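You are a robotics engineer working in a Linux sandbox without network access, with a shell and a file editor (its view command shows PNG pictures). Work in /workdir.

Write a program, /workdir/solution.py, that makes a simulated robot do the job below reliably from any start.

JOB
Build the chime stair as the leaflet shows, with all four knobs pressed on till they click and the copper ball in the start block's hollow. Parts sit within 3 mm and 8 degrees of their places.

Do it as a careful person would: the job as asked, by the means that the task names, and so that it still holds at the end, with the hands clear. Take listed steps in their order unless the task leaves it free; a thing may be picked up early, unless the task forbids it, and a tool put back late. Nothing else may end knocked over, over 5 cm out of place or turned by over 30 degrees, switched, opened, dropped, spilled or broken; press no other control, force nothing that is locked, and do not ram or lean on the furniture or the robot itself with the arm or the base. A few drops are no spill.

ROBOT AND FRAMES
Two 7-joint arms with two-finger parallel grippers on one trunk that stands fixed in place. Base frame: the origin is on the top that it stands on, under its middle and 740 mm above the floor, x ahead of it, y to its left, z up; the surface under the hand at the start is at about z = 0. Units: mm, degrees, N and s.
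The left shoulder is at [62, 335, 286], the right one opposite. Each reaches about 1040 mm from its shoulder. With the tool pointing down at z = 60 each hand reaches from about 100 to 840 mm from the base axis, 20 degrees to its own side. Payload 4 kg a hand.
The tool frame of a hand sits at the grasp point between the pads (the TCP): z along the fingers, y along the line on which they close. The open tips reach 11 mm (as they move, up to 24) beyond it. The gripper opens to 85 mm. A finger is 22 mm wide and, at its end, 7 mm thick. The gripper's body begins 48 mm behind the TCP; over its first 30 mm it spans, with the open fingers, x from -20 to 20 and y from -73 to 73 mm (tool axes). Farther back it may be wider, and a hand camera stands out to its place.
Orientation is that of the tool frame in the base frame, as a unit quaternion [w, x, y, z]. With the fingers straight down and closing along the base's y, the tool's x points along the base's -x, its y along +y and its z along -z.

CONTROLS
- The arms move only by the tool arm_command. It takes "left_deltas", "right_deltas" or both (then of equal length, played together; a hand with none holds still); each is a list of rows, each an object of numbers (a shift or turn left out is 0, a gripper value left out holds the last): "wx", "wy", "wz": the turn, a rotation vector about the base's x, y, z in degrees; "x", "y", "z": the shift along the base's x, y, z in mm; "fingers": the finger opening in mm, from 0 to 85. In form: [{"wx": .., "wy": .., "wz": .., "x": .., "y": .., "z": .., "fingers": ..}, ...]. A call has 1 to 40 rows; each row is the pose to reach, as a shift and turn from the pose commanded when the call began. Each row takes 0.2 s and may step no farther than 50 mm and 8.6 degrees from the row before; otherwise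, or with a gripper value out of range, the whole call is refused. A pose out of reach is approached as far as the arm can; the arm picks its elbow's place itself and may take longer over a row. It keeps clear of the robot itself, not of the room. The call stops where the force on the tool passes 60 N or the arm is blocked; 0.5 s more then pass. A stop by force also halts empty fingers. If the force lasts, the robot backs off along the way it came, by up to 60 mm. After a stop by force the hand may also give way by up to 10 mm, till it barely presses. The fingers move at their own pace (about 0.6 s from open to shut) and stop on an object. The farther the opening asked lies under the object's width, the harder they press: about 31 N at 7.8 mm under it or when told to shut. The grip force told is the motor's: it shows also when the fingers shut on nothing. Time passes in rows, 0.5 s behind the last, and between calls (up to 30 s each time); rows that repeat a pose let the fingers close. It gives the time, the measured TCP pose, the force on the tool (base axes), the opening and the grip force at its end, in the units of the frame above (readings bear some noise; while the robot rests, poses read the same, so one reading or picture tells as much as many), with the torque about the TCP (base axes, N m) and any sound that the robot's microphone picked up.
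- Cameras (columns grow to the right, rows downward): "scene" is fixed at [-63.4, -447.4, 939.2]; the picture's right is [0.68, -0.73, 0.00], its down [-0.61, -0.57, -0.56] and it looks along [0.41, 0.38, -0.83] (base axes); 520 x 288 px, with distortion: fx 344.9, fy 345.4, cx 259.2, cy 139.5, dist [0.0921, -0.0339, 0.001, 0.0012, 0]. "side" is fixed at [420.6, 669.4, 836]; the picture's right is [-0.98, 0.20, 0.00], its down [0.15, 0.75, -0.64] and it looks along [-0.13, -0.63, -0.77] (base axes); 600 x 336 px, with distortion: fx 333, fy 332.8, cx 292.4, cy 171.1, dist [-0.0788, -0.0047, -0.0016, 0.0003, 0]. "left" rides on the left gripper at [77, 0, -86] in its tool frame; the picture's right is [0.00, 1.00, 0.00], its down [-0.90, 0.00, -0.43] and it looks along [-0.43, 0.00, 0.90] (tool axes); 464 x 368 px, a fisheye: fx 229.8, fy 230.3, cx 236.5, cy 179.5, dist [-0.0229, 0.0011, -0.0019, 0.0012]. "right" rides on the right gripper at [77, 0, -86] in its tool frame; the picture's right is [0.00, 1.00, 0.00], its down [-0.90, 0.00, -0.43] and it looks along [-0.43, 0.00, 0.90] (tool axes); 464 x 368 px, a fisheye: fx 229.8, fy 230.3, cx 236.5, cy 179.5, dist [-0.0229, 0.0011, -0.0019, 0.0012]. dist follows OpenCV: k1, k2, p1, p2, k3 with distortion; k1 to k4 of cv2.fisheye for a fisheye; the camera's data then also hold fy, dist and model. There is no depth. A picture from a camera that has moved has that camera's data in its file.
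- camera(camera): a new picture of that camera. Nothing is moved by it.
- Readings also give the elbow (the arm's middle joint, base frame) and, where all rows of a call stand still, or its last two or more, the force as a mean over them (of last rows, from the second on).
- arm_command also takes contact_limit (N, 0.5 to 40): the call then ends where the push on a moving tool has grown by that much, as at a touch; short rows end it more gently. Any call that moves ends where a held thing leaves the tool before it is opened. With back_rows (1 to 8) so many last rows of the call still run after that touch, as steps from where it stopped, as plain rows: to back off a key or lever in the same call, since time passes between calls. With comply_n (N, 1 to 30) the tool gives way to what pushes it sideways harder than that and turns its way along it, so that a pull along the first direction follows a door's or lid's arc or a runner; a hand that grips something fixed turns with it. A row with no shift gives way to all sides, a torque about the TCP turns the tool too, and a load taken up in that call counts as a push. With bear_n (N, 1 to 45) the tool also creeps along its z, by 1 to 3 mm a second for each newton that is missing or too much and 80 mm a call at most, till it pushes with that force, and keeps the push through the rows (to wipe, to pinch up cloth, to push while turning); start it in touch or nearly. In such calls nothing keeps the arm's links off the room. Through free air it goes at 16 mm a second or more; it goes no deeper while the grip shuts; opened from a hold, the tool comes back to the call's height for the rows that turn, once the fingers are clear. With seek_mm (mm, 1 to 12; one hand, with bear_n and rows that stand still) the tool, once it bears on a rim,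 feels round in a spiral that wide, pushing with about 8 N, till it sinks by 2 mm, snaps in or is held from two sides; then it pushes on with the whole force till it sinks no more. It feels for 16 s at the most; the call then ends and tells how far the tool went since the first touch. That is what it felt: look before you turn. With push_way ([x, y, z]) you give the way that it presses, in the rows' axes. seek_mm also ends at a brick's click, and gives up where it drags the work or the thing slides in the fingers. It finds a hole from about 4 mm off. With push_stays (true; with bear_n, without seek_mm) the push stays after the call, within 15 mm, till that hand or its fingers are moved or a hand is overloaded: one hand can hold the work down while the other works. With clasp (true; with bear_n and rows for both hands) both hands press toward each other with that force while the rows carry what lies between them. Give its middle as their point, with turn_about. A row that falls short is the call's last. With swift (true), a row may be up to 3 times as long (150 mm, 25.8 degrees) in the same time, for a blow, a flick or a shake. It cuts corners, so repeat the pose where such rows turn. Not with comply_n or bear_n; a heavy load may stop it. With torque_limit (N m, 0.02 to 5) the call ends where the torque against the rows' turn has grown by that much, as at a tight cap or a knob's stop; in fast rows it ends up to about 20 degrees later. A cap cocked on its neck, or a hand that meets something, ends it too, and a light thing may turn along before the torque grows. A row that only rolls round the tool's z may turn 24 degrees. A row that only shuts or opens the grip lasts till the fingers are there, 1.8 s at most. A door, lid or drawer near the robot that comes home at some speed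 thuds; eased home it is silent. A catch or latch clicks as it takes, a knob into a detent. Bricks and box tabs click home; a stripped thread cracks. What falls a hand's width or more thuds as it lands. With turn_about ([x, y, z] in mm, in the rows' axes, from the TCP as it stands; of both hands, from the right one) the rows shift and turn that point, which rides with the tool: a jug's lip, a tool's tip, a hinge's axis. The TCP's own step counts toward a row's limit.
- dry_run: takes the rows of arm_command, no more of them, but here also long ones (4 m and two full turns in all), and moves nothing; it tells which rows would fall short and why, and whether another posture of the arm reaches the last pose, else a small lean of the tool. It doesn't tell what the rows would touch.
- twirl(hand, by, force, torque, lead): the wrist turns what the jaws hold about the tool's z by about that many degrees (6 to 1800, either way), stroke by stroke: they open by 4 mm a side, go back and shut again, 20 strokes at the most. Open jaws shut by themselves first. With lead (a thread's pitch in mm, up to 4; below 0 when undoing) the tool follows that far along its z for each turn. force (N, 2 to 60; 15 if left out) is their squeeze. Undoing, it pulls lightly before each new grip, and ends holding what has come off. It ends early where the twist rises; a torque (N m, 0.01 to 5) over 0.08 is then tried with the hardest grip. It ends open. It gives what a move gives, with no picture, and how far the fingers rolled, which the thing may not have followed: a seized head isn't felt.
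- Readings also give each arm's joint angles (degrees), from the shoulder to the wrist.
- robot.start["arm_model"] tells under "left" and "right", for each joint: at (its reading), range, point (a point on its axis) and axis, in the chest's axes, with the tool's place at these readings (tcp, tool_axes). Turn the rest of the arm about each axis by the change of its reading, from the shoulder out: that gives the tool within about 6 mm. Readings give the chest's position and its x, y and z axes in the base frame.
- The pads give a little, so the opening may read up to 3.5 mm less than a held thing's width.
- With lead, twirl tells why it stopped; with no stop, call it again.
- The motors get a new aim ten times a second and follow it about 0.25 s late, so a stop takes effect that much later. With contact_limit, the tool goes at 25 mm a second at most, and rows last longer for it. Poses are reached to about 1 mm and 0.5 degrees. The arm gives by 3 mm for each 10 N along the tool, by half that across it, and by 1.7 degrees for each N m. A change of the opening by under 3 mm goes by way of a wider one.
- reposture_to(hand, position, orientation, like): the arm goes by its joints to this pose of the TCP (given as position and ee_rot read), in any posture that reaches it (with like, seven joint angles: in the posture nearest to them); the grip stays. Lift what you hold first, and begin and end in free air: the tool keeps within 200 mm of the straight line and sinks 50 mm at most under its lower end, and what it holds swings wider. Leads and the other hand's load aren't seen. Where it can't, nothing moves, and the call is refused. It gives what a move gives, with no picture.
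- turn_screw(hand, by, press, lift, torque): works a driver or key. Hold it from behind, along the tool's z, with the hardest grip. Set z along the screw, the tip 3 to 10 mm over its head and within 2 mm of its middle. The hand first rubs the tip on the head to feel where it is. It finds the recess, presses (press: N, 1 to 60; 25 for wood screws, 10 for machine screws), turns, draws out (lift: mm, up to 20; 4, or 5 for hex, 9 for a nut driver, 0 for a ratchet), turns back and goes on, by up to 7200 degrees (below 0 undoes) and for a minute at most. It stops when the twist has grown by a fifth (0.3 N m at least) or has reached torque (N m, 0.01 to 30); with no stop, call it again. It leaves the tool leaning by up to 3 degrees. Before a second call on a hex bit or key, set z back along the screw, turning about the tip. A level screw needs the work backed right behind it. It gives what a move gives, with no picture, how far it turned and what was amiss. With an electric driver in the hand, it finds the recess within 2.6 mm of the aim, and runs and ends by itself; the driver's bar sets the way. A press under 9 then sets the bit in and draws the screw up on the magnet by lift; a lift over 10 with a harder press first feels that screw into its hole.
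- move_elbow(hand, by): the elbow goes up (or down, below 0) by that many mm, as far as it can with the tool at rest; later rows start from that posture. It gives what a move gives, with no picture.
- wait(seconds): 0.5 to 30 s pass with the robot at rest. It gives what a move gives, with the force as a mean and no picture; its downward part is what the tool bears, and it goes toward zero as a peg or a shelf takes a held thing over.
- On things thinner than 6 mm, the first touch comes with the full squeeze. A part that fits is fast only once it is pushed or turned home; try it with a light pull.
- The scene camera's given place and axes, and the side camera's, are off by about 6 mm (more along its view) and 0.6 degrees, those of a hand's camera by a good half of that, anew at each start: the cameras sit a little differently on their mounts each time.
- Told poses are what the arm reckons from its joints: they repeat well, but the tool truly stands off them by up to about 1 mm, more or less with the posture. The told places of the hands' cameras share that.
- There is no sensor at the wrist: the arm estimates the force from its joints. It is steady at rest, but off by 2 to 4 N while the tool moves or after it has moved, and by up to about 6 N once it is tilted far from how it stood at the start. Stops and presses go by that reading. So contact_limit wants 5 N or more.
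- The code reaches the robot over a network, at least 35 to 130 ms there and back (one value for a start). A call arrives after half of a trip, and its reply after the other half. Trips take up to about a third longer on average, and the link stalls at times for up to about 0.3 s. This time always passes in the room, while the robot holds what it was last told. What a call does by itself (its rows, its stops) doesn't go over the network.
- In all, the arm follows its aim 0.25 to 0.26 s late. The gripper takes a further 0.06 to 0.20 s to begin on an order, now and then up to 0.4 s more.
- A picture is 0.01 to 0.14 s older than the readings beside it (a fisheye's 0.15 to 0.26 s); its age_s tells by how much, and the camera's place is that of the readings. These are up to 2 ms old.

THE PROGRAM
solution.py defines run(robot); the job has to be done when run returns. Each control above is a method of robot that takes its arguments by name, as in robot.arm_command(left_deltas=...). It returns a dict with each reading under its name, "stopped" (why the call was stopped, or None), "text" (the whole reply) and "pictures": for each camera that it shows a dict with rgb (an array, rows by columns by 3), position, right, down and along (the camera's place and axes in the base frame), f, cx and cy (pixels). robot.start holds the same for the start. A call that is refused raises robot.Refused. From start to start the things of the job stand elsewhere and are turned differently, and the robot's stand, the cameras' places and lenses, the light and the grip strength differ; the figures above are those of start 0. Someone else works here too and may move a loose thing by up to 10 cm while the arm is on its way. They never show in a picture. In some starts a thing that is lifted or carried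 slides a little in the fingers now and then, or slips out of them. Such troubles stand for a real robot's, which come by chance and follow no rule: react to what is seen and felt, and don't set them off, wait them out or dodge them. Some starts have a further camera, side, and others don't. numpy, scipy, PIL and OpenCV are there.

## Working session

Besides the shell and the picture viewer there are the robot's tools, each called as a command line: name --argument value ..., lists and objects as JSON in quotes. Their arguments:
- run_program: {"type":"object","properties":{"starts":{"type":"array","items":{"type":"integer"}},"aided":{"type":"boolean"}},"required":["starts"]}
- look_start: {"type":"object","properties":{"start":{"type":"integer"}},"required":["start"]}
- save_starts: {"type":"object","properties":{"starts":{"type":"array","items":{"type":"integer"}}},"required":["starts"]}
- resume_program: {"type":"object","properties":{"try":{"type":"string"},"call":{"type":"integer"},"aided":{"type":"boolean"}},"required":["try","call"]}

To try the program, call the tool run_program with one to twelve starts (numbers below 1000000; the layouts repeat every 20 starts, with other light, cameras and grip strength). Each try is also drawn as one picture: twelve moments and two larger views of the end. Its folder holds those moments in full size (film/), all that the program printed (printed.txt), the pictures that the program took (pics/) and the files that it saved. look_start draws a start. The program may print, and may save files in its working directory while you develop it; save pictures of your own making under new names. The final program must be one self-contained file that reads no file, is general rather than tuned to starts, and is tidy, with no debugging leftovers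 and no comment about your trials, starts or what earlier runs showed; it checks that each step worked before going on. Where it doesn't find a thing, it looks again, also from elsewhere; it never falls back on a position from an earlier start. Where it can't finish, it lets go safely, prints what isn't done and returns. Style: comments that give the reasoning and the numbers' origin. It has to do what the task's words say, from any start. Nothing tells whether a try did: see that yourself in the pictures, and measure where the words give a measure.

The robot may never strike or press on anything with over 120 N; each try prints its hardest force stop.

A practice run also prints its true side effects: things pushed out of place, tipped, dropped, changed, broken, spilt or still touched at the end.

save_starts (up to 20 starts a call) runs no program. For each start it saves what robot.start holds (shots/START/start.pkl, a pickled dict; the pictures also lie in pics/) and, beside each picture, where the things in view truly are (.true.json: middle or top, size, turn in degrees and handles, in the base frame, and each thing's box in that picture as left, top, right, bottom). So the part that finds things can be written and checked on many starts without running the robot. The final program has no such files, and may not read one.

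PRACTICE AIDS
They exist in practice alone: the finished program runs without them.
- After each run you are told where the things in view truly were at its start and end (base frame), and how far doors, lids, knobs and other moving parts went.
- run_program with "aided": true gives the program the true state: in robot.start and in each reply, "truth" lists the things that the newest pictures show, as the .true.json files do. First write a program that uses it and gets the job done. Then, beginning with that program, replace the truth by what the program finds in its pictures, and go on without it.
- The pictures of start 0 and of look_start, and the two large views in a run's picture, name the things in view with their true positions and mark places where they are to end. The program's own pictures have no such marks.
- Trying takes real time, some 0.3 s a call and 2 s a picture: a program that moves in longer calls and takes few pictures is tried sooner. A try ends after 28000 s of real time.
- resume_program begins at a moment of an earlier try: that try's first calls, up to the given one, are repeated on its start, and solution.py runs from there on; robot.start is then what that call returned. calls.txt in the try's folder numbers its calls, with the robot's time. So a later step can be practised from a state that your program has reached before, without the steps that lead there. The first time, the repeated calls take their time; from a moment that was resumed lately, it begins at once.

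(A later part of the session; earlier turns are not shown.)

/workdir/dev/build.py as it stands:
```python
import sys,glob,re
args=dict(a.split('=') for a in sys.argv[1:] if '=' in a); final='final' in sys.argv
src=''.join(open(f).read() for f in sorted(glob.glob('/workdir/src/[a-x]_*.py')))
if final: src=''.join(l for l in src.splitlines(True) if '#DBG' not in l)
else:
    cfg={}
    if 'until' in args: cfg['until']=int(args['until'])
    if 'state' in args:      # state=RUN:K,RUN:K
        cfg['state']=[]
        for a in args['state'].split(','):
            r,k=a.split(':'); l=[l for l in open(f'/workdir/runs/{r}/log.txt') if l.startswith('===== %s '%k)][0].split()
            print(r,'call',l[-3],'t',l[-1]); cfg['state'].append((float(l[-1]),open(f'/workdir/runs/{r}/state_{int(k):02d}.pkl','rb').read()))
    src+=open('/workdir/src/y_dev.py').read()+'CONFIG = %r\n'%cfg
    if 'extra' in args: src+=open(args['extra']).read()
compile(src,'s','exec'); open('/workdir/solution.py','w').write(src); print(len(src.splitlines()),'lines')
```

```bash
cd /workdir; cat src/h_plan.py
```

```text
# ---------------------------------------------------------------- choosing grips

# `arm` takes the part with the grip `take`. Then it is set down at `place`, or built in with the
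# grip `put`; if there is a `meeting`, that is done by the other hand, which takes it over there.
# Without a grip `put`, the closed fingers press on it as `take` tells and drag it to `place`.
Plan = collections.namedtuple('Plan', 'cost arm take put place meeting', defaults=[None] * 5)

NO_PLAN = Plan(math.inf)
DETOUR = 5              # the cost of setting a part down on the way and taking it anew
UPRIGHT = 25            # up to this tilt, a part is taken as if it stood
REACH_IN = 95           # a hand comes this far along its axis to take a part from the other


class Planner:
    """Finds the next move for one part. A way is a pair of a cost and a grip."""

    def __init__(self, mover, part):
        self.arms, self.scene, self.part = mover.arms, mover.scene, part
        self.solids = {arm: mover.obstacles(arm, part) for arm in self.arms}
        self.places = {}
        puts = self.ways(self.scene.base @ part.target(), part.leans, seated=True)
        self.puts = {key: way for key, way in puts.items() if key[1] is not None}

    def rate(self, arm, grips, T, seated=False):
        """The best way for each tag, of these grips on the part at T."""
        best = {}
        for grip in sorted(grips, key=lambda grip: grip.cost):
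            tool = raised(T @ grip.T, grip.short * seated)
            joints, least = arm.posture(tool), best.get(grip.tag, [math.inf])[0]
            if joints is None:
                continue
            # A wrist near the end of its turn and a stretched arm leave little play.
            cost = (grip.cost + abs(joints[6]) / 200 + max(0, abs(joints[6]) - 145) / 8
                    + max(0, 55 - joints[3]) / 15)
            if T is self.part.T:
                cost += self.part.grudge(arm, grip)
            tight = [] if seated else [(cost + 10, grip._replace(gap=grip.width + TIGHT))]
            for cost, grip in [(cost, grip), *tight]:
                if cost < least:
                    # Arm and camera err by about 1 mm, so less room than 1.6 is a last resort.
                    room = arm.room_to_grip(tool, grip, self.solids[arm])
                    cost += 4 * (3 - room) + 20 * max(0, 1.6 - room)
                    if room > 0.7 and cost < least:
                        best[grip.tag], least = (cost, grip), cost
        return best

    def ways(self, T, leans, seated=False):
        """The ways to grip the part as it stands at T, by (arm, tag)."""
        facings, ways = np.array(self.scene.facings()) - heading(T), {}
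        for arm in self.arms if tilt(T) < UPRIGHT else []:
            for lean in leans:
                rated = self.rate(arm, self.part.grips(facings, lean), T, seated)
                for tag, way in rated.items():
                    ways[arm, tag] = min(way, ways.get((arm, tag), way), key=by_first)
                if isinstance(self.part, Round) and not seated:     # it has hundreds of grips
                    wanted = [tag for other, tag in self.puts if other is arm] or rated
                    if any(rated[tag][0] < abs(lean) / 8 + 1 for tag in wanted if tag in rated):
                        break
        return ways

    def spare_ways(self, T):
        """The same for a part that has fallen, and lies at T."""
        grips = self.part.spare_grips(T) if self.part.strayed else []
        return {(arm, tag): way for arm in self.arms for tag, way in self.rate(arm, grips, T).items()}

    @staticmethod
    def drop(grip, rest):
        """How far the part is from lying like `rest` when the hand is 1.5 over the floor."""
        tool = rest @ grip.T
        lowest = apply(tool, hand_shape(round(grip.width)).skin)[:, 2].min()
        return max(0, 1.5 - lowest) if abs(tool[2, 1]) < 0.3 else math.inf

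    def landings(self, arm, grip, k):
        """The free places at which this grip can easily lay the part down in its k-th rest."""
        part, scene = self.part, self.scene
        drop = self.drop(grip, part.rests[k])
        if k not in self.places:
            self.places[k] = scene.free_places(part, part.rests[k])
        places = [(T, drop) for T in self.places[k] if drop < 9]
        if isinstance(part, Bar) and k == 0:        # on the rails, a deep grip is possible
            places[:0] = [(T @ pose(wz=yaw), 0) for bar in scene.parts for yaw in (0, 180)
                          if isinstance(bar, Bar) and bar.T is None for _, _, T in bar.takes[:1]
                          if self.solids[arm].clearance(apply(T, bar.shape.skin) + 9 * Z, 6) > 5]
        for T, drop in places:
            if any(cost < grip.cost + 0.7 for cost, _ in self.rate(arm, [grip], raised(T, drop)).values()):
                yield T

    def turn_over(self, T):
        """The best plan to take the part with the hand leaning one way, and to lay it down more
        upright with the hand leaning the other way."""
        part, best = self.part, NO_PLAN
        rests = {k: rest for k, rest in enumerate(part.rests) if tilt(rest) < tilt(T) - 25}
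        turns = [(grip.cost + drop / 2 + tilt(rest) / 9 + (180 - tilt(rest @ grip.T)) / 7, grip, k)
                 for grip in part.spare_grips(T) for k, rest in rests.items()
                 if (drop := self.drop(grip, rest)) < 9]
        for (least, grip, k), arm in itertools.product(sorted(turns, key=by_first), self.arms):
            if best.cost < least + 1:
                break
            for cost, _ in self.rate(arm, [grip], T).values():
                for place in itertools.islice(self.landings(arm, grip, k), 1):
                    best = min(best, Plan(cost + least - grip.cost, arm, grip, grip, place), key=by_first)
        return best

    def meeting(self, giver, take, taker, put):
        """A pose of the part, as low as may be, in which both hands can hold it. Each comes from
        its own side."""
        shape, solids = self.part.shape, Solids(self.scene.everything(self.part))
        across = pose(wx=90 * giver.sign) @ stood(take.T[:3, 2] - put.T[:3, 2]) @ pose(*-shape.middle)
        rolls = sorted((pose(wy=roll) @ across for roll in range(0, 360, 30)),
                       key=lambda T: (T @ take.T)[2, 2] + (T @ put.T)[2, 2])
        for z, roll, x, y, yaw in itertools.product(
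                (90, 150, 210, 270), rolls, (460, 380, 300), (0, -90, 90, -180, 180), (0, -30, 30)):
            T = pose(x, y, z, wz=yaw) @ roll
            tools = [(arm, T @ grip.T @ pose(z=-back), grip.width + OPEN_BY)
                     for back in (0, REACH_IN) for arm, grip in ((giver, take), (taker, put))]
            if (all(arm.posture(tool) is not None for arm, tool, _ in tools)
                    and solids.clearance(apply(T, shape.skin), 35) >= 35
                    and all(arm.room(tool, gap, solids, 35) >= 35 for arm, tool, gap in tools)):
                return T
        return None

    def handover(self, T):
        """A long part can't be rolled upright on the table, as a finger would come under it.
        The best plan to pass it from hand to hand instead."""
        def keep_apart(take, put):
            hand = Solids([(hand_shape(take.width + OPEN_BY), take.T)])
            skin = hand_shape(put.width + OPEN_BY).skin
            return all(hand.clearance(apply(put.T, skin - back * Z), 12) >= 12 for back in (0, 30, 60))

        pairs = [(cost + more, giver, take, taker, put)
                 for (giver, _), (cost, take) in self.spare_ways(T).items()
                 for (taker, _), (more, put) in self.puts.items() if taker is not giver]
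        pairs = (pair for pair in sorted(pairs, key=by_first) if keep_apart(pair[2], pair[4]))
        for cost, giver, take, taker, put in itertools.islice(pairs, 10):
            meeting = self.meeting(giver, take, taker, put)
            if meeting is not None:
                return Plan(cost + DETOUR, giver, take, put, None, meeting)
        return NO_PLAN

    def headway(self, T, takes):
        """The best plan that gets the part from T into its place, or at least more upright.
        Changing arms costs a little."""
        plans = [Plan(cost + self.puts[key][0] + key[0].parked / 2, key[0], grip, self.puts[key][1])
                 for key, (cost, grip) in takes.items() if key in self.puts]
        if plans or not self.part.strayed or tilt(T) < UPRIGHT and self.part.steady:
            return min(plans, key=by_first, default=NO_PLAN)
        return self.turn_over(T) if self.part.shape.long is None else self.handover(T)

    def drags(self):
        """The level shifts by which the part slides unhindered into the open, best first."""
        part, solids = self.part, Solids(self.scene.everything(self.part))
        relief, skin = Relief(self.scene.everything(part), 20), apply(part.T, part.shape.skin)
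        along = [] if part.shape.long is None else [bearing(part.T[:3, :3] @ part.shape.long)]
        least, shifts = min(solids.clearance(skin + 2 * Z, 0), 0) - 1, []
        for yaw in [*self.scene.facings(), *along, *(yaw + 180 for yaw in along)]:
            for far in range(10, 200, 10):
                points = skin + far * spoke(yaw)
                if solids.clearance(points + 2 * Z, 0) < least or points[:, 0].min() < 100:
                    break
                cramped = (relief.under(points) > skin[:, 2].min() + 2).mean()
                shifts += [(30 * cramped + far / 20, far * spoke(yaw))] * (far > 20)
        return sorted(shifts, key=by_first)

    def drag(self):
        """Where the fingers have no room beside a part, their tips may still get at its top."""
        part, skin = self.part, apply(self.part.T, self.part.shape.skin)
        middle, presses = apply(part.T, part.shape.middle), []
        for point in np.unique([middle, *(apply(part.T, s[0]) for s in part.sections)], axis=0):
            top = (*point[:2], skin[norm((skin - point)[:, :2], axis=1) < 10, 2].max())
            for facing, (lean, aside) in itertools.product(
                    self.scene.facings(), ((0, 0), (0, -7), (0, 7), (20, 11), (-20, -11))):
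                cost = norm(point - middle) / 10 + abs(aside) / 4
                grip = make_grip(None, top, facing, lean, 0, 0, aside, cost=cost)
                presses += [(cost, arm, grip) for arm in self.arms
                            if arm.room(grip.T, 0, self.solids[arm], 2) >= 2]
        best = NO_PLAN
        for (cost, shift), (more, arm, grip) in itertools.product(
                self.drags()[:40], sorted(presses, key=by_first)[:60]):
            if cost + more < best.cost and all(
                    arm.room(pose(*share * shift) @ grip.T, 0, self.solids[arm], 2) >= 2
                    for share in np.linspace(1, 0, 10, endpoint=False)):
                press = grip._replace(T=inv(part.T) @ grip.T, gap=0)
                best = Plan(cost + more, arm, press, None, pose(*shift) @ part.T)
        return best

    def plan(self):
        """Some parts lie close under a shoulder, or out of the reach of the arm that reaches their
        place, or so that the wrist would run out of turn. They go by way of a free place."""
        part = self.part
        if not self.puts:
            raise Trouble('the hand has no room at its place')
        takes = self.ways(part.T, LEANS)
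        best = self.headway(part.T, takes)
        # A detour has to gain something; for a part that isn't standing, any plan is welcome.
        slack = 1.5 if tilt(part.T) < UPRIGHT and part.steady else 1000
        onward = DETOUR + min(cost for cost, _ in self.puts.values()) + slack
        takes = [(cost + tilt(rest) / 30, arm, grip, k)
                 for ways in (takes, {} if best.arm else self.spare_ways(part.T))
                 for (arm, _), (cost, grip) in ways.items()
                 for k, rest in enumerate(part.rests) if self.drop(grip, rest) < 9]
        for cost, arm, grip, k in sorted(takes, key=by_first)[:24]:
            for T in itertools.islice(self.landings(arm, grip, k), 12) if best.cost > cost + onward else []:
                total = cost + DETOUR + self.headway(T, self.ways(T, part.leans)).cost
                best = min(best, Plan(total, arm, grip, grip, T), key=by_first)
                if best.cost < cost + onward:
                    break
        if best.arm is None:
            best = self.drag()
        if best.arm is None:
            raise Trouble('no way to take it was found')
        return best
```

```bash
cd /workdir; cat src/i_job.py; cat src/y_dev.py
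```

```text
# ---------------------------------------------------------------- the job

TRIES = 14              # for each part; each detour and each turning over counts as one

# The seats have half a mm to one of play. A part that stops on a rim is lifted and tried again,
# then beside that, chiefly along the camera's line of sight. Sliding it would drag the base.
AIMS = ((0, 0), (0, 0), (1.2, 0), (-1.2, 0), (0, 0.9), (0, -0.9), (2.4, 0), (-2.4, 0))


class Builder(Finder):

    # ---- taking a part

    @staticmethod
    def grasp(arm, part, goal, away, grip, put):
        """Come in against the direction `away` till the tool is at `goal`, and grip."""
        arm.move(pose(*(part.rise - 3) * away) @ goal)
        if not arm.descend(goal, step=3):
            arm.trim(goal[:3, 3], within=0.8)
        arm.fingers(grip.width - SQUEEZE)
        if not arm.holds(grip, slack=1.2):
            arm.fingers(grip.gap)
            part.sure = False
            raise Trouble('the grip missed')
        # The pads centre it and turn it square; along them it stays where it was. A round part
        # is from now on thought of as turned to suit the grip with which it is put in place.
        x, _, z, _, wy, _ = numbers(inv(arm.T) @ goal)
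        miss, waist = pose(x, 0, z, wy=wy), part.waist * Z
        part.held = miss @ inv(put.T)
        part.held[:3, 3] += apply(miss @ inv(grip.T), waist) - apply(part.held, waist)
        part.T, part.grip, part.taken, part.views, arm.load = None, put, part.held, [], part

    def take(self, arm, part, grip, put):
        part.takes.append((arm, grip, part.T))
        self.travel(arm, backed(part.T @ grip.T, part.rise + 40), grip.gap)
        self.scene.sight(part, arm.look(), thorough=True)
        arm.descend(backed(part.T @ grip.T, part.rise))
        self.scene.sight(part, arm.look())
        goal = part.T @ grip.T
        part.takes[-1] = (arm, grip, part.T)
        if arm.room_to_grip(goal, grip, self.obstacles(arm, part)) < 0.3:
            raise Trouble('the fingers have no room')
        self.grasp(arm, part, goal, way_up(goal), grip, put)
        arm.glide(16 * Z, step=4)

    def drag(self, arm, part, press, place):
        """The rubber tips hold a part better than the table does. It has to be found anew."""
        self.travel(arm, backed(part.T @ press.T, 60), 50)
        self.scene.sight(part, arm.look())
        goal, shift = part.T @ press.T, (place - part.T)[:3, 3] * (X + Y)
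        part.T, part.last_seen, part.strayed = None, place, True
        arm.move(backed(goal, 12), fingers=0, step=8, contact_limit=10)
        arm.move(raised(goal, -6), step=1.2, contact_limit=6)
        arm.glide(shift, step=5, bear_n=6, push_way=[0, 0, -1])
        arm.glide(40 * way_up(goal), step=10)

    def hand_over(self, giver, meeting, grip):
        """The other hand measures the part, which may have slid down, and takes it with `grip`."""
        scene, taker, part = self.scene, self.other(giver), giver.load
        self.travel(giver, meeting @ inv(part.held))
        T, views = giver.T @ part.held, []
        start = T @ grip.T @ pose(z=-REACH_IN)
        self.travel(taker, start, grip.gap)
        others = scene.everything() + [(hand_shape(round(giver.gap)), giver.T)]
        try:
            for back in (REACH_IN, part.rise + 10):
                taker.descend(T @ grip.T @ pose(z=-back))
                views.append(taker.look())
                starts = [pose(*slid * giver.T[:3, 2]) @ T for slid in (0, 6, 12)]
                share, found = max((scene.refit(part.shape, guess, views, others, IN_HAND)
                                    for guess in starts), key=by_first)
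                note('in hand', round(share, 2), numbers(inv(T) @ found))  #DBG
                shown(views[-1], [(part.shape, found)], others)  #DBG
                if share < SEEN:
                    raise Trouble('the other hand does not see it')
                T = found
            self.grasp(taker, part, T @ grip.T, -(T @ grip.T)[:3, 2], grip, grip)
        except Trouble:
            taker.move(start)
            raise
        giver.let_go(-giver.T[:3, 2])
        return taker

    def set_down(self, arm, place, grip):
        """Lower the held part till it or a finger tip touches, and let go."""
        part, goal = arm.load, place @ grip.T
        goal[:3, 3] += apply(place, part.waist * Z) - apply(goal @ part.held, part.waist * Z)
        self.travel(arm, goal)
        arm.move(raised(goal, 16), step=5, contact_limit=10)
        arm.trim(raised(goal, 16)[:3, 3], within=0.6)
        arm.move(raised(goal, -2), step=1.2, contact_limit=7)
        part.T = part.last_seen = pose(*(arm.T - goal)[:2, 3]) @ place
        part.sure = not part.strayed
        arm.let_go(way_up(goal))

    # ---- building a part in

    def find_stair(self, view, part, T):
        """The stair's pose as the arm has to reckon it in this posture; `part` is at T."""
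        scene, stair = self.scene, self.scene.stair(part)
        others = scene.around() + [(part.shape, T)]
        work = Guess(scene.base, WORK)
        best = (*fit([view], [(stair, work)], others), work.T)
        note('stair', round(best[0], 2), work.strayed())  #DBG
        if best[0] < SEEN:                  # the base lies loose, and may have been shifted
            for T in view.sweep(base_shape(), scene.base[:2, 3], 120, 0):
                share, T = scene.refit(stair, T, [view], others, WORK, True)
                note('stair elsewhere', round(share, 2), numbers(inv(scene.base) @ T))  #DBG
                best = max(best, (share - 0.1, T), key=by_first)
        if best[0] < 0.3:
            raise Trouble('the stair was lost from sight')
        before, scene.base = scene.base, levelled(best[1], 0)
        if apart(scene.base, before) > 8 or turned(scene.base, before) > 4:
            raise Trouble('the stair has been moved')
        return best[1]

    def line_up(self, arm):
        """Measure the held part and the stair in one picture. Gives the pose of the part's seat.
        One picture hardly shows the part's distance, so it is taken to sit as it was gripped,
        unless it matches clearly better after sliding down or swinging between the fingers."""
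        scene, part, view = self.scene, arm.load, arm.look()
        work = self.find_stair(view, part, view.tool @ part.held)
        others = scene.around() + [(scene.stair(), work)]
        T = view.tool @ part.taken
        pads = pose(*apply(view.tool, (tip_reach(arm.gap) - 8) * Z), wz=heading(view.tool))
        turns = not isinstance(part, Round)

        def trial(slid, swung, spread):
            start = raised(pads @ pose(wy=swung) @ inv(pads) @ T, -slid)
            guess = Guess(start, np.multiply(spread, [1] * 3 + [1 if turns else 0.1] * 3), inv(T) @ pads)
            share, = fit([view], [(part.shape, guess)], others, reaches=(6, 4, 2.5, 1.5, 1.5))
            return share - slid / 500, guess.T

        def slides(swings):
            return [trial(slid, swung, (0.1 + slid / 20, 0.5, 2, 0.3, 2, 0.3))
                    for slid in range(0, 25, 4) for swung in swings]

        # The freer fit gains up to 0.1 from glare alone; a slide of 3 mm gains 0.2.
        share, found = trial(0, 0, (0.5, 0.5, 0.4, 0.3, 0.4, 0.3))
        trials = [(share + (0.13 if turns else 0.05), found), *slides([0])]
        if turns and max(trials, key=by_first)[0] < SURE:
            trials += slides((-14, -7, 7, 14))
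        share, found = max(trials, key=by_first)
        note('line_up', round(share, 2), 'load', numbers(inv(pads) @ found @ inv(T) @ pads), 'off', numbers(inv(work @ part.target()) @ found))  #DBG
        shown(view, [(scene.stair(), work), (part.shape, found)], scene.around())  #DBG
        part.held = inv(view.tool) @ found
        return work @ part.target()

    def insert(self, arm, shift):
        """Bring the held part down into its seat, aiming off by `shift` along the tool's level
        axes. Tells whether it went in."""
        part = arm.load
        seat = self.line_up(arm)
        above = pose(*apply(pose(wz=heading(arm.T)), [*shift, part.lead + 2])) @ seat
        arm.move(above @ inv(part.held))
        arm.trim(above[:3, 3], part.held[:3, 3])

        def height():
            return (arm.T @ part.held)[2, 3] - seat[2, 3]

        # Where the fingers have no room at the seat they stop short; else it is pushed home.
        drop = height() + 2
        if part.grip.short:
            drop = min(drop, arm.T[2, 3] - (seat @ part.grip.T)[2, 3] - part.grip.short)
        end = max(0, height() - drop)
        note('aligned', numbers(inv(seat) @ arm.T @ part.held), 'end', round(end, 1))  #DBG
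        arm.glide(-drop * Z, step=1.2, contact_limit=7)
        note('descended', numbers(inv(seat) @ arm.T @ part.held))  #DBG
        if not isinstance(part, Knob):
            # With one end on a rim it stops half as high as with both. The height is good to 2 mm.
            return height() < end + np.clip((part.lead - end) / 2, 1.5, 2 + np.abs(shift).max())
        if not arm.clicked and height() < part.lead - 2:
            arm.glide(-(height() + 6) * Z, step=1.2, contact_limit=25)
        return arm.clicked

    def build_in(self, arm):
        scene, part = self.scene, arm.load
        seat = scene.base @ part.target()
        self.travel(arm, raised(seat, part.lead + 20) @ inv(part.held))
        arm.descend(raised(self.line_up(arm), part.lead + 6) @ inv(part.held))
        if not any(self.insert(arm, shift) for shift in AIMS):
            part.strayed = True             # it may not be the way round that it seemed
            raise Trouble('it would not go in')
        try:
            part.seat = part.target()
            arm.let_go(Z)
            if not self.inspect(arm, part):
                raise Trouble('it is not seated')
        except Trouble:
            part.seat, part.last_seen, part.strayed = None, seat, True
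            raise

    def press(self, arm, part, seat):
        """Press a part home with the closed fingers. Tells by how much it stands too high."""
        skin, solids = hand_shape(0).skin, Solids([(part.shape, seat)])
        goal = arm.T.copy()
        goal[:3, 3] += apply(seat, part.crown) + 15 * Z - apply(arm.T, tip_reach(0) * Z)
        while solids.clearance(apply(goal, skin), 1) > 0.1:
            goal = raised(goal, -0.2)
        if not arm.move(raised(goal, 14), fingers=0, step=5, contact_limit=10):
            arm.glide(-17 * Z, step=1.2, contact_limit=7)
        height = arm.T[2, 3] - goal[2, 3]
        note('felt', arm.T[:3, 3] - goal[:3, 3], arm.force)  #DBG
        arm.glide(55 * Z, step=12, fingers=part.grip.gap)
        return height

    def looks_seated(self, part, view):
        """See whether a part is in its place, and just where: the next ones go by that."""
        scene, target = self.scene, part.target()
        work = self.find_stair(view, part, scene.base @ target)
        # What has been pressed is known to be down; the others may stand with one end on a rim.
        guess = Guess(work @ target, (1, 1, 0.3, 0.1, 0.1, 1) if part.crown else (1, 1, 2, 1, 2, 1))
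        share, = fit([view], [(part.shape, guess)], scene.around() + [(scene.stair(part), work)])
        note('inspect', part.name, round(share, 2), guess.strayed())  #DBG
        shown(view, [(scene.stair(part), work), (part.shape, guess.T)], scene.around())  #DBG
        miss = apply(guess.T, part.shape.skin) - apply(work @ target, part.shape.skin)
        if share < 0.4 or np.abs(miss).max() > 2.5:
            return False
        part.seat = levelled(inv(work) @ guess.T, target[2, 3])
        return True

    def inspect(self, arm, part):
        """A knob has proved itself by its click. In doubt, look again from elsewhere."""
        if isinstance(part, Knob):
            return True
        seat = self.scene.base @ part.seat
        if part.crown is not None and abs(self.press(arm, part, seat)) > 2:
            return False
        return (self.looks_seated(part, arm.look())
                or any(self.looks_seated(part, view) for view in self.view_from(*seat[:2, 3])))

    # ---- the whole

    def put_back(self):
        """A part that is still held goes back to where it was taken from. One that has changed
        hands goes to a free place, or else to where it was at first."""
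        for arm in self.arms:
            if part := arm.load:
                taker, grip, place = part.takes[-1]
                if taker is not arm:
                    grip = part.grip
                    place = next(Planner(self, part).landings(arm, grip, 0), part.takes[0][2])
                self.set_down(arm, place, grip)

    def advance(self, part):
        """Make the next move with a part."""
        scene = self.scene
        self.put_back()
        self.make_sure(part)
        try:
            _, arm, take, put, place, meeting = plan = Planner(self, part).plan()
        except Trouble:                     # what is in the way may have been measured wrongly
            for other, T in itertools.product(scene.parts, (part.T, scene.base @ part.target())):
                other.sure = other.sure and (other.T is None or apart(other.T, T) > 130)
            raise
        note('plan', part.name, arm.side, round(plan.cost, 1), numbers(take.T), take.tag, *([] if meeting is None else ['meeting', numbers(meeting)]), None if place is None else numbers(place), *(['DRAG', (place - part.T)[:2, 3]] if put is None else []))  #DBG
        if put is None:
            self.drag(arm, part, take, place)
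            return
        self.take(arm, part, take, put if meeting is None else take)
        if meeting is not None:
            arm = self.hand_over(arm, meeting, put)
        if place is None:
            self.build_in(arm)
        else:
            self.set_down(arm, place, take)

    def install(self, part):
        for _ in range(TRIES):
            try:
                self.advance(part)
            except Trouble as trouble:
                print(f'The {part.name}: {trouble}.')
                note('TROUBLE', part.name, trouble)  #DBG
            if part.seat is not None:
                return
        raise Hopeless(f'the {part.name} could not be built in')

    def review(self):
        """A later step may have shaken an earlier part: look from over each end and the middle.
        The bars hide the stringers. Only the ball can be put back with the fences on."""
        scene = self.scene
        missed = [part for part in scene.parts if not isinstance(part, Stringer)]
        for x in (-115, 115, 0):
            for view in self.view_from(*apply(scene.base, x * X)[:2]) if missed else []:
                missed = [part for part in missed if not self.looks_seated(part, view)]
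        for part in missed:
            part.seat, part.last_seen, part.strayed = None, scene.base @ part.seat, True
        if scene.ball in missed:
            self.install(scene.ball)

    def build(self):
        self.survey()
        for part in self.scene.parts:
            if part.seat is not None: continue  #DBG
            checkpoint(self, part)  #DBG
            self.install(part)
        self.review()

    def lay_down(self):
        """The last resort for a part that can't be put back: straight down till it touches."""
        for arm in self.arms:
            if arm.load:
                arm.glide(-arm.T[2, 3] * Z, step=5, contact_limit=7)
                arm.let_go(Z)

    def finish(self):
        for step in (self.put_back, self.lay_down,
                     lambda: self.park(self.left), lambda: self.park(self.right)):
            try:
                step()
            except Trouble as trouble:
                print(f'While clearing the hands: {trouble}.')
        missing = [part.name for part in self.scene.parts if part.seat is None]
        print('Not in place: ' + ', '.join(missing) if missing else 'The chime stair is built.')


def run(robot):
    builder = Builder(robot)
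    try:
        builder.build()
    except Exception as error:              # whatever it is, the hands must let go and get clear
        print(f'Stopping: {error}.')
        if isinstance(error, Enough): raise  #DBG
        note(traceback.format_exc())  #DBG
    builder.finish()




# ================= development hooks (not part of the final program)
import time, pickle, os, traceback, copy
np.set_printoptions(suppress=True, linewidth=250, precision=2)
DEV = dict(log=None, calls=0, t0=time.time(), n=0, time=0, offline=False)
def note(*a):
    if DEV['log'] is not None: print(*[str(x).replace('np.float64', '') for x in a], file=DEV['log'], flush=True)
def log(arm, r):
    DEV['time'] = r['time_s']
    extra = [l for l in r['text'].split('\n') if l and not l.startswith(('time_s', 'left_', 'right_', 'chest', 'stopped in row'))]
    extra = [l for l in extra if 'joints allow' not in l]
    note('   #%d t%.0f/%.0f' % (DEV['calls'], r['time_s'], time.time() - DEV['t0']), arm.side[0], arm.T[:3, 3].round(1), 'F', arm.force.round(1), 'gap', arm.gap, 'q', np.round(r[arm.side + '_joint angles']).astype(int), 'STOP ' + r['stopped'][:90] if r.get('stopped') else '', ' | '.join(extra)[:330] if DEV['calls'] else '')
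def keep(view, arm, picture):
    DEV['n'] += 1; view.number = DEV['n']; view.raw = dict(picture=dict(picture), tcp=arm.T[:3, 3].copy(), gap=arm.gap, side=arm.side)
    view.raw['picture'] = {k: np.array(v) if k == 'rgb' else v for k, v in picture.items()}
    note('   view', view.number)
    pickle.dump(dict(view.raw, mount=arm.mount.T, truth=DEV.get('truth')), open('view_%03d.pkl' % view.number, 'wb'))
def shown(view, placed, others):
    if DEV['log'] is not None and not DEV['offline']:
        flat = lambda L: [(s.edges if e else None, s.solids, getattr(s, 'radius', 0), s.convex, T) for (s, T), e in L]
        pickle.dump(dict(placed=flat((p, 1) for p in placed), others=flat((p, 0) for p in others)), open('shown_%03d.pkl' % view.number, 'wb'))
def state_of(b):
    s = b.scene; flat = lambda L: [(sh.solids, T) for sh, T in L]
    return dict(base=s.base, corner=s.corner, fixtures=flat(s.fixtures), trays=flat(s.trays), ruled_out=s.ruled_out, mounts=[a.mount.T for a in b.arms], busy=next((a.side for a in b.arms if not a.parked), None),
                parts=[{k: v for k, v in vars(p).items() if isinstance(v, (np.ndarray, int, float, bool, type(None)))} for p in s.parts], calls=DEV['calls'], n=DEV['n'])
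def restore(b, d):
    s = b.scene
    def shape(solids): sh = Shape(); sh.solids = solids; return sh
    s.base, s.corner, s.ruled_out = d['base'], d['corner'], d['ruled_out']
    s.fixtures, s.trays = ([(shape(a), T) for a, T in d[k]] for k in ('fixtures', 'trays'))
    for sh, _ in s.trays: sh.edges = tray_shape().edges
    if len(s.fixtures[0][0].solids) > 1: s.fixtures[:1] = Scene().fixtures
    for sh, _ in s.fixtures[1:4]: sh.steep = True
    for a, T in zip(b.arms, d['mounts']): a.mount = Guess(T, [.3] * 3 + [.05] * 3)
    for p, v in zip(s.parts, d['parts']): vars(p).update({k: v[k] for k in ('T', 'seat', 'last_seen')}, sure=v.get('sure', True))
    for a in b.arms: a.parked = a.side != d['busy']
    DEV['calls'] = d['calls']; DEV['n'] = d['n']
class Enough(Exception): pass
def checkpoint(b, part):
    k = b.scene.parts.index(part); note('=====', k, part.name, 'call', DEV['calls'], 't', DEV['time'])
    pickle.dump(state_of(b), open('state_%02d.pkl' % k, 'wb'))
    if k >= CONFIG.get('until', 99): raise Enough()
class Counting:
    def __init__(s, r): s.r = r; s.start = r.start; s.Refused = r.Refused
    def __getattr__(s, n):
        def f(**k):
            DEV['calls'] += 1; r = getattr(s.r, n)(**k)
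            if n == 'camera' and 'truth' in r: DEV['truth'] = r['truth']
            return r
        return f
_run = run
def run(robot):
    DEV['log'] = open('log.txt', 'w')
    try:
        if 'state' in CONFIG:
            def survey(b):
                t, d = min(CONFIG['state'], key=lambda e: abs(e[0] - robot.start['time_s'])); note('resumed', t, robot.start['time_s']); restore(b, pickle.loads(d))
            Builder.survey = survey
        _run(Counting(robot))
    except Enough: pass
    except Exception:
        note(traceback.format_exc()); print(traceback.format_exc()[-600:])
    note('END', DEV['time'], time.time() - DEV['t0']); DEV['log'].close()
```

```bash
cd /workdir; cp -r src dev/src_v8; export OMP_NUM_THREADS=1 OPENBLAS_NUM_THREADS=1; cat dev/t_stock.py; cat dev/t_loc.py; cat dev/t.py | head -50; cat dev/ed.py
```

```text
exec(open('/workdir/dev/t_fall.py').read().split('cases=')[0])
import re,os,io
def knobs(lay):
    out=[]
    for f in glob.glob('/workdir/runs/01[0134]_*/log.txt'):
        if int(f.split('start')[1].split('/')[0])%20!=lay: continue
        for l in open(f):
            if l.startswith('sight knob') and float(l.split()[2])>.6 and '[' in l:
                p=np.array([float(x) for x in re.findall(r'\[([-\d. e]+)\]',l)[1].split()][:2])
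                if all(norm(p-q)>6 for q in out): out.append(p)
    return out
def stock(run,verbose=False):
    b=builder(run,0); sc=b.scene; sc.fixtures=sc.fixtures[:3]; sc.trays=[]
    for p in sc.parts: p.T=None; p.last_seen=pose(350)
    txt=open(f'/workdir/runs/{run}/log.txt').read(); last=int(re.findall(r'view (\d+)',txt[:txt.index('spot stringer')])[-1])
    V=[rv(run,n) for n in range(1,last+1)]
    for v in V: v.mount=b.arms[v.side=='right'].mount
    buf=io.StringIO(); DEV['log']=buf; DEV['offline']=True
    b.take_stock([v for v in V if v.side=='left'],[v for v in V if v.side=='right'])
    if verbose: print(buf.getvalue())
    return b,buf.getvalue()
NAMES={'stringer':'stringer','fence':'fence','knob':'knob','ball':'ball','start block':'start block','end box':'end box'}
if __name__=='__main__':
  runs=[r.split('/')[-1] for a in sys.argv[1:] if a!="v" for r in sorted(glob.glob("/workdir/runs/"+a+"*")) if os.path.exists(r+"/state_00.pkl")]
  for run in runs:
    t0=time.time(); lay=int(run.split('start')[1])%20; b,txt=stock(run,'v' in sys.argv); T=truth(lay); out=[]
    shares={}
    for m in re.finditer(r'\(\(?([\d.]+)\)?, \[([-\d.]+), ([-\d.]+),',txt): shares[(round(float(m[2])),round(float(m[3])))]=float(m[1])
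    low=[]
    for p in b.scene.parts:
        if p.T is None: out.append('MISS '+p.name); continue
        s=min(shares.items(),key=lambda e:norm(np.array(e[0])-p.T[:2,3]))[1]
        key=NAMES.get(p.name,p.name.split()[0]+' chime'); cands=[np.array(t['centre'][:2]) for t in T if key in t['name']]+(knobs(lay) if p.name=='knob' else [])
        d=min([norm(c-p.T[:2,3]) for c in cands],default=-1)
        if d>7: out.append('WRONG %s %.2f %s d%.0f'%(p.name,s,p.T[:2,3].round(),d))
        elif s<.66: low.append('%s %.2f'%(p.name,s))
    print(run,out,'low:',low,'trays',len(b.scene.trays),'%.0fs'%(time.time()-t0),flush=True)
# t_loc.py KIND[,KIND] [v] [ids]: replay episodes (part lying still) of aided fall runs against the truth
exec(open('/workdir/dev/falls15.py').read().split("if __name__")[0])
def episodes(batches):
    out=[]
    for d in sorted(sum([glob.glob(f'/workdir/runs/{b}_*') for b in batches],[])):
        run=d.split('/')[-1]; k=None; n=None; cur=None; at=None
        for l in open(d+'/log.txt'):
            if l.startswith('====='): k=int(l.split()[1]); cur=None; at=None
            elif l.startswith('DROP'): at=np.array([float(x) for x in l[l.index('[')+1:l.index(']')].split()]); first=True; last=at[:3]
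            elif l.startswith('   view'): n=int(l.split()[1])
            elif l.startswith(('locate','glimpses')) and at is not None:
                ts=tr(run,n,NAMES[k].split()[0]); seated=[t for t in ts if k in(13,14,15,16) and t[0][2] in (122,65,64,121) and t[1]==0]
                ts=[t for t in ts if t not in seated]
                if k in (1,12):     # leave out the twin that is built in
                    b=builder(run,k); c=apply(b.scene.base@b.scene.parts[k-1].seat,b.scene.parts[k-1].shape.middle); ts=[t for t in ts if norm(np.array(t[0])-c)>6]
                if k in (0,11):
                    b=builder(run,k); p=b.scene.parts[k+1]; c=apply(p.T,p.shape.middle); ts=[t for t in ts if norm(np.array(t[0])-c)>6] or ts
                if not ts or k>14: continue
                t=min(ts,key=lambda t:norm(np.array(t[0])-last)); last=np.array(t[0])
                if cur and norm(np.array(cur['truth'][0])-t[0])<2.5 and abs(cur['truth'][1]-t[1])<4:
                    if n not in cur['views']: cur['views'].append(n)
                else:
                    cur=dict(run=run,k=k,views=[n],truth=t,at=at,first=first); out.append(cur); first=False
    return out
try: EP=pickle.load(open('/workdir/dev/episodes.pkl','rb'))
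except Exception: EP=episodes(['015']); pickle.dump(EP,open('/workdir/dev/episodes.pkl','wb'))
def setup(e):
    run,k=e['run'],e['k']; b=builder(run,k); sc=b.scene; p=sc.parts[k]
    if isinstance(p,Bar):
        n=int([l for l in open(f'/workdir/runs/{run}/log.txt').read().split(f'===== {k} ')[1].split('DROP')[0].split('\n') if l.startswith('   view')][-1].split()[1])
        p.mark=rv(run,n).shade(p.spots,rshown(run,n)[0][0][1]@p.faces[0],Solids([]))
    p.takes=[(b.left,None,p.T)]; p.last_seen=pose(*e['at']); p.T=None; p.strayed=True
    return b,sc,p
def verdict(p,T,t):
    if T is None: return 'LOST'
    d=norm(apply(T,p.shape.middle)-t[0]); dt=abs(tilt(T)-t[1]); dy=abs(wrap(heading(T)-t[2]))
    if isinstance(p,Fence) and dy>90: dt=abs(180-tilt(T)-t[1]); dy=180-dy
    if not p.shape.period or tilt(T)>60 and abs(T[2,0])>.8: dy=0
    if isinstance(p,Ball): dt=0
    return ('ok ' if d<4 and dt<16 and dy<12 else 'BAD ')+'%.1f/%.0f/%.0f'%(d,dt,dy)
if __name__=='__main__':
    DEV['offline']=True; ids=[int(a) for a in sys.argv[2:] if a.isdigit()]
    if 'v' in sys.argv: DEV['log']=sys.stdout
    for i,e in enumerate(EP):
        if ids and i not in ids or not ids and not any(s in NAMES[e['k']] for s in sys.argv[1].split(',')): continue
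        b,sc,p=setup(e); V=[rv(e['run'],n).without(sc.everything()) for n in e['views'][:5]]; t0=time.time(); t=e['truth']
        if 'list' in sys.argv: print(i,e['run'][-2:],p.name,e['views'],t); continue
        G=sc.glimpses(p,V[0],*((V[0].tool[:2,3],240) if e['first'] else (np.array(t[0]),45)))
        near=[j for j,g in enumerate(G) if norm((apply(g[1],p.shape.middle)-t[0])[:2])<25]
        out='%d %s %s v%d %s rank %s/%.2f:'%(i,e['run'][-2:],p.name,e['views'][0],(np.round(t[0]).astype(int).tolist(),t[1]),near[0] if near else None,G[near[0]][0] if near else 0)
        if near:
            T=G[near[0]][1]
            if not e['first'] and p.shape.long is not None: p.last_seen=pose(*t[0],wz=t[2])@pose(wx=t[1]*(60<t[1]<120))
            for n in range(min(2,len(V)),len(V)+1):
                p.views=V[:n]; R=sc.locate(p,T); out+=' | '+verdict(p,R,t)
                if R is not None: T=p.last_seen=R
        print(out,'%.0fs'%(time.time()-t0),flush=True)
import sys,glob,json,time,pickle; sys.path.insert(0,'/workdir/dev')
for f in sorted(glob.glob('/workdir/src/[a-y]_*.py')): exec(compile(open(f).read(),f,'exec'))
CONFIG={}
from PIL import Image
from truths import truth
np.set_printoptions(suppress=True,linewidth=180,precision=2)
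def loadpic(f):
    d=json.load(open(f[:-4]+'.json')); d['rgb']=np.array(Image.open(f).convert('RGB')); return d
def save(a,name='a',k=1):
    im=Image.fromarray(np.clip(a,0,255).astype(np.uint8))
    if k!=1: im=im.resize((int(im.width*k),int(im.height*k)),Image.LANCZOS)
    im.save('/workdir/pics/'+name+'.png')
def mont(ims,cols):
    H=max(i.shape[0] for i in ims); W=max(i.shape[1] for i in ims); rows=(len(ims)+cols-1)//cols
    M=np.zeros((H*rows,W*cols,3),np.uint8)
    for k,i in enumerate(ims): M[(k//cols)*H:(k//cols)*H+i.shape[0],(k%cols)*W:(k%cols)*W+i.shape[1]]=np.clip(i,0,255)
    return M
def toolpose(rep,side):
    q=rep[side+'_ee_rot']; T=np.eye(4); T[:3,:3]=Rotation.from_quat([*q[1:],q[0]]).as_matrix(); T[:3,3]=rep[side+'_position']; return T
def views(run,mounts=None,gap=85):
    import re,os
    fs=[f for f in sorted(glob.glob(f'/workdir/runs/{run}/pics/*.png')) if not f.split('/')[-1].startswith('000_') and f.endswith(('left.png','right.png'))]
    mounts=mounts or {s:Guess(np.eye(4),[4]*3+[.5]*3) for s in ('left','right')}; out=[]; P=[]
    if run[:3] in ('005','006'):
        num=lambda t:np.array([float(x) for x in t.split()])
        for l in open(f'/workdir/runs/{run}/log.txt'):
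            m=re.match(r'(.) (post|to \[(.*?)\]) err \[(.*?)\]',l)
            if m: P.append((num(m[3]) if m[3] else np.array([370,230 if m[1]=='l' else -230,260]))+num(m[4]))
        P=[P[k] for k in [0,1,2,3,4,5,6,8,10,11,12,13,15]]
    for i,f in enumerate(fs):
        p=loadpic(f); s=f.split('_')[-1][:-4]; A=np.array([p['right'],p['down'],p['along']]).T
        v=View(p,P[i] if P else p['position']-A@CAMERA[:3,:3].T@CAMERA[:3,3],mounts[s],gap); v.side=s; v.file=f; out.append(v)
    return out
def calviews(s):
    cal=pickle.load(open('/workdir/dev/cal.pkl','rb'))[s]
    return views(SURVEY[s] if s else '003_start0',{k:Guess(cal[i],[.3]*3+[.05]*3) for i,k in enumerate(('left','right'))}),cal
def rgb_of(v): return np.sqrt(v.light*255).round().astype(np.uint8)
def overlay(v,placed,k=3,pad=12,reach=1.5,others=(),crop=True,mask=False):
    pts=[]
    for i,(sh,T) in enumerate(placed):
        P,n,o,w=v.find_edges(sh,T,Solids([*others,*placed[:i],*placed[i+1:]]),reach); pts+=list(zip(v.project(P),o,w))
    uv=np.array([p[0] for p in pts]).reshape(-1,2)
    lo,hi=(np.clip(uv.min(0)-pad,0,[463,367]).astype(int),np.clip(uv.max(0)+pad,0,[464,368]).astype(int)) if crop and len(uv) else (np.array([0,0]),np.array([464,368]))
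    im=rgb_of(v)
    if mask: im[(cv2.morphologyEx(v.free,cv2.MORPH_GRADIENT,np.ones((2,2),np.uint8))>0)]=(255,255,0)
    if k<0: k=-k/max(hi-lo)
    im=cv2.resize(im[lo[1]:hi[1],lo[0]:hi[0]],None,fx=k,fy=k,interpolation=cv2.INTER_CUBIC)
    for p,o,w in pts: cv2.circle(im,tuple(np.round((p-lo+.5)*k-.5).astype(int).tolist()),1,(0,0,255) if w<.25 else (0,255,255) if abs(o)<.7 else (255,0,0),-1)
    return im
def grid(v,T,u0,u1,v0,v1,k=6,tick=10):
def sub(p,a,b,c=1):
    p='/workdir/src/'+p; s=open(p).read(); assert a in s,(p,a[:80]); open(p,'w').write(s.replace(a,b,c))
def between(p,a,z,b):
    p='/workdir/src/'+p; s=open(p).read(); i=s.index(a); j=s.index(z,i) if z else len(s); open(p,'w').write(s[:i]+b+s[j:])
```

```bash
cd /workdir; export OMP_NUM_THREADS=1 OPENBLAS_NUM_THREADS=1; sed -i 's/sc.fixtures\[:3\]/sc.fixtures[:4]/' dev/t_stock.py; (timeout 560 python3 dev/t_stock.py 016 > /tmp/stock.txt 2>&1 &) ; timeout 560 python3 dev/t_loc.py knob,ball 2>&1 | cut -c1-170; cat /tmp/stock.txt
```

```text
6 61 knob v106 ([357, 61, 94], 0) rank 20/0.00: | ok 2.4/0/0 | BAD 1.2/90/0 | ok 1.1/0/0 | ok 1.2/0/0 14s
7 61 knob v128 ([523, -274, 7], 0) rank 24/0.00: | LOST 2s
8 64 ball v64 ([122, -89, 6], 88) rank 0/0.75: | ok 1.1/0/0 | ok 1.1/0/0 | ok 1.0/0/0 3s
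11 64 knob v101 ([335, -394, 11], 0) rank 0/0.75: | ok 1.2/0/0 | ok 1.3/0/0 8s
12 64 knob v104 ([355, -393, 11], 0) rank 0/0.75: | ok 1.2/0/0 | ok 1.1/0/0 | ok 1.2/0/0 11s
28 67 knob v96 ([456, -70, 29], 0) rank 1/0.61: | ok 1.2/1/0 | ok 1.2/0/0 | ok 1.0/0/0 | ok 1.0/0/0 16s
29 67 knob v108 ([347, -137, 7], 0) rank 0/0.75: | ok 0.9/0/0 3s
30 67 knob v114 ([425, -182, 7], 0) rank 0/0.75: | ok 1.0/0/0 | ok 1.0/0/0 | ok 1.1/0/0 12s
43 70 knob v119 ([480, 172, 7], 0) rank 0/0.80: | ok 0.7/0/0 | ok 0.4/0/0 | ok 0.6/0/0 12s
44 70 knob v127 ([332, -243, 11], 0) rank None/0.00: 2s
48 72 knob v125 ([247, -477, 7], 0) rank None/0.00: 2s
49 72 knob v130 ([242, -492, 7], 0) rank None/0.00: 0s
64 75 knob v141 ([178, 6, 7], 0) rank 0/0.75: | ok 0.4/0/0 | ok 0.6/0/0 | ok 0.7/0/0 12s
65 75 knob v149 ([303, -332, 11], 0) rank None/0.00: 2s
016_start76 [] low: ['stringer 0.65', 'stringer 0.63'] trays 2 74s
```

```bash
cd /workdir; for f in src/[a-x]_*.py; do awk -v f=$f 'length($0)>100 && !/#DBG/ {print f":"NR": "length($0)": "$0}' $f; done; python3 dev/build.py final; python3 dev/lint.py; cat /tmp/stock.txt
```

```text
src/b_shapes.py:200: 101:             shape.line((b, 0, top - 8) + 6 * side, (b, 0, top) + 6 * side, side, X, WOOD, OUTLINE, 2)
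src/e_parts.py:4: 126: # their opening as they pass it, and what it costs against the best way. A deep grip is the safest, as a part may slide in the
src/e_parts.py:84: 101:             frame = placed(point, Rotation.from_matrix(np.array([np.cross(line, top), line, top]).T))
src/e_parts.py:86: 102:             for facing, lean, depth, aside in itertools.product((0, 180), LEANS, depths, self.asides):
src/e_parts.py:88: 101:                     grip = make_grip((k, facing, lean, aside), (0, 0, 0), facing, lean, width, depth,
src/e_parts.py:118: 101:                    for other, bad, T in self.takes if apart(T, self.T) < 5 and turned(T, self.T) < 8)
src/f_scene.py:73: 101:         skins = {yaw: apply(pose(wz=yaw), skin[::1 + len(skin) // 200]) for yaw in range(0, 360, 30)}
src/f_scene.py:108: 104:                     found.append(self.refit(shape, start, views, others, spread, 'yaws' not in options))
src/g_move.py:81: 103:             start, end = (raised(T, max(0, CRUISE - apply(T, skin)[:, 2].min())) for T in (start, end))
src/g_move.py:133: 104:         points = (point for point in self.viewpoints(x, y, height) if suits((point[1] @ CAMERA)[:3, 3]))
src/g_move.py:218: 101:             middle = pose(*(stringers[0][:2, 3] + stringers[1][:2, 3]) / 2, wz=heading(stringers[0]))
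src/h_plan.py:64: 102:         return {(arm, tag): way for arm in self.arms for tag, way in self.rate(arm, grips, T).items()}
src/h_plan.py:85: 107:             if any(cost < grip.cost + 0.7 for cost, _ in self.rate(arm, [grip], raised(T, drop)).values()):
src/h_plan.py:101: 106:                     best = min(best, Plan(cost + least - grip.cost, arm, grip, grip, place), key=by_first)
src/h_plan.py:108: 102:         across = pose(wx=90 * giver.sign) @ stood(take.T[:3, 2] - put.T[:3, 2]) @ pose(*-shape.middle)
src/h_plan.py:128: 103:             return all(hand.clearance(apply(put.T, skin - back * Z), 12) >= 12 for back in (0, 30, 60))
src/h_plan.py:202: 108:             for T in itertools.islice(self.landings(arm, grip, k), 12) if best.cost > cost + onward else []:
src/i_job.py:130: 105:             guess = Guess(start, np.multiply(spread, [1] * 3 + [1 if turns else 0.1] * 3), inv(T) @ pads)
2382 lines
unused along in rectangle
unused far in rectangle
unused half in rectangle
unused spacing in skin
unused normal in fit
unused pixels in fit
unused owner in fit
unused met in fit
unused keys in command
unused grip in command
unused solids in evidence
unused point in grips
unused depth in grips
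unused outward in grips
unused cost in grips
unused tag in grips
unused relief in free_places
unused y_end in free_places
unused z in free_places
unused sight in locate
unused others in examine
unused grips in spare_ways
unused rests in turn_over
unused drop in turn_over
unused plan in advance
unused view in review
unused globals ['run']
unused methods ['run']
unused attrs set()
long [306, 1030, 1110, 1112, 1114, 1144, 1389, 1424, 1633, 1684, 1767, 1922, 1943, 1959, 1966, 1986, 2060, 2197]
016_start76 [] low: ['stringer 0.65', 'stringer 0.63'] trays 2 74s
```

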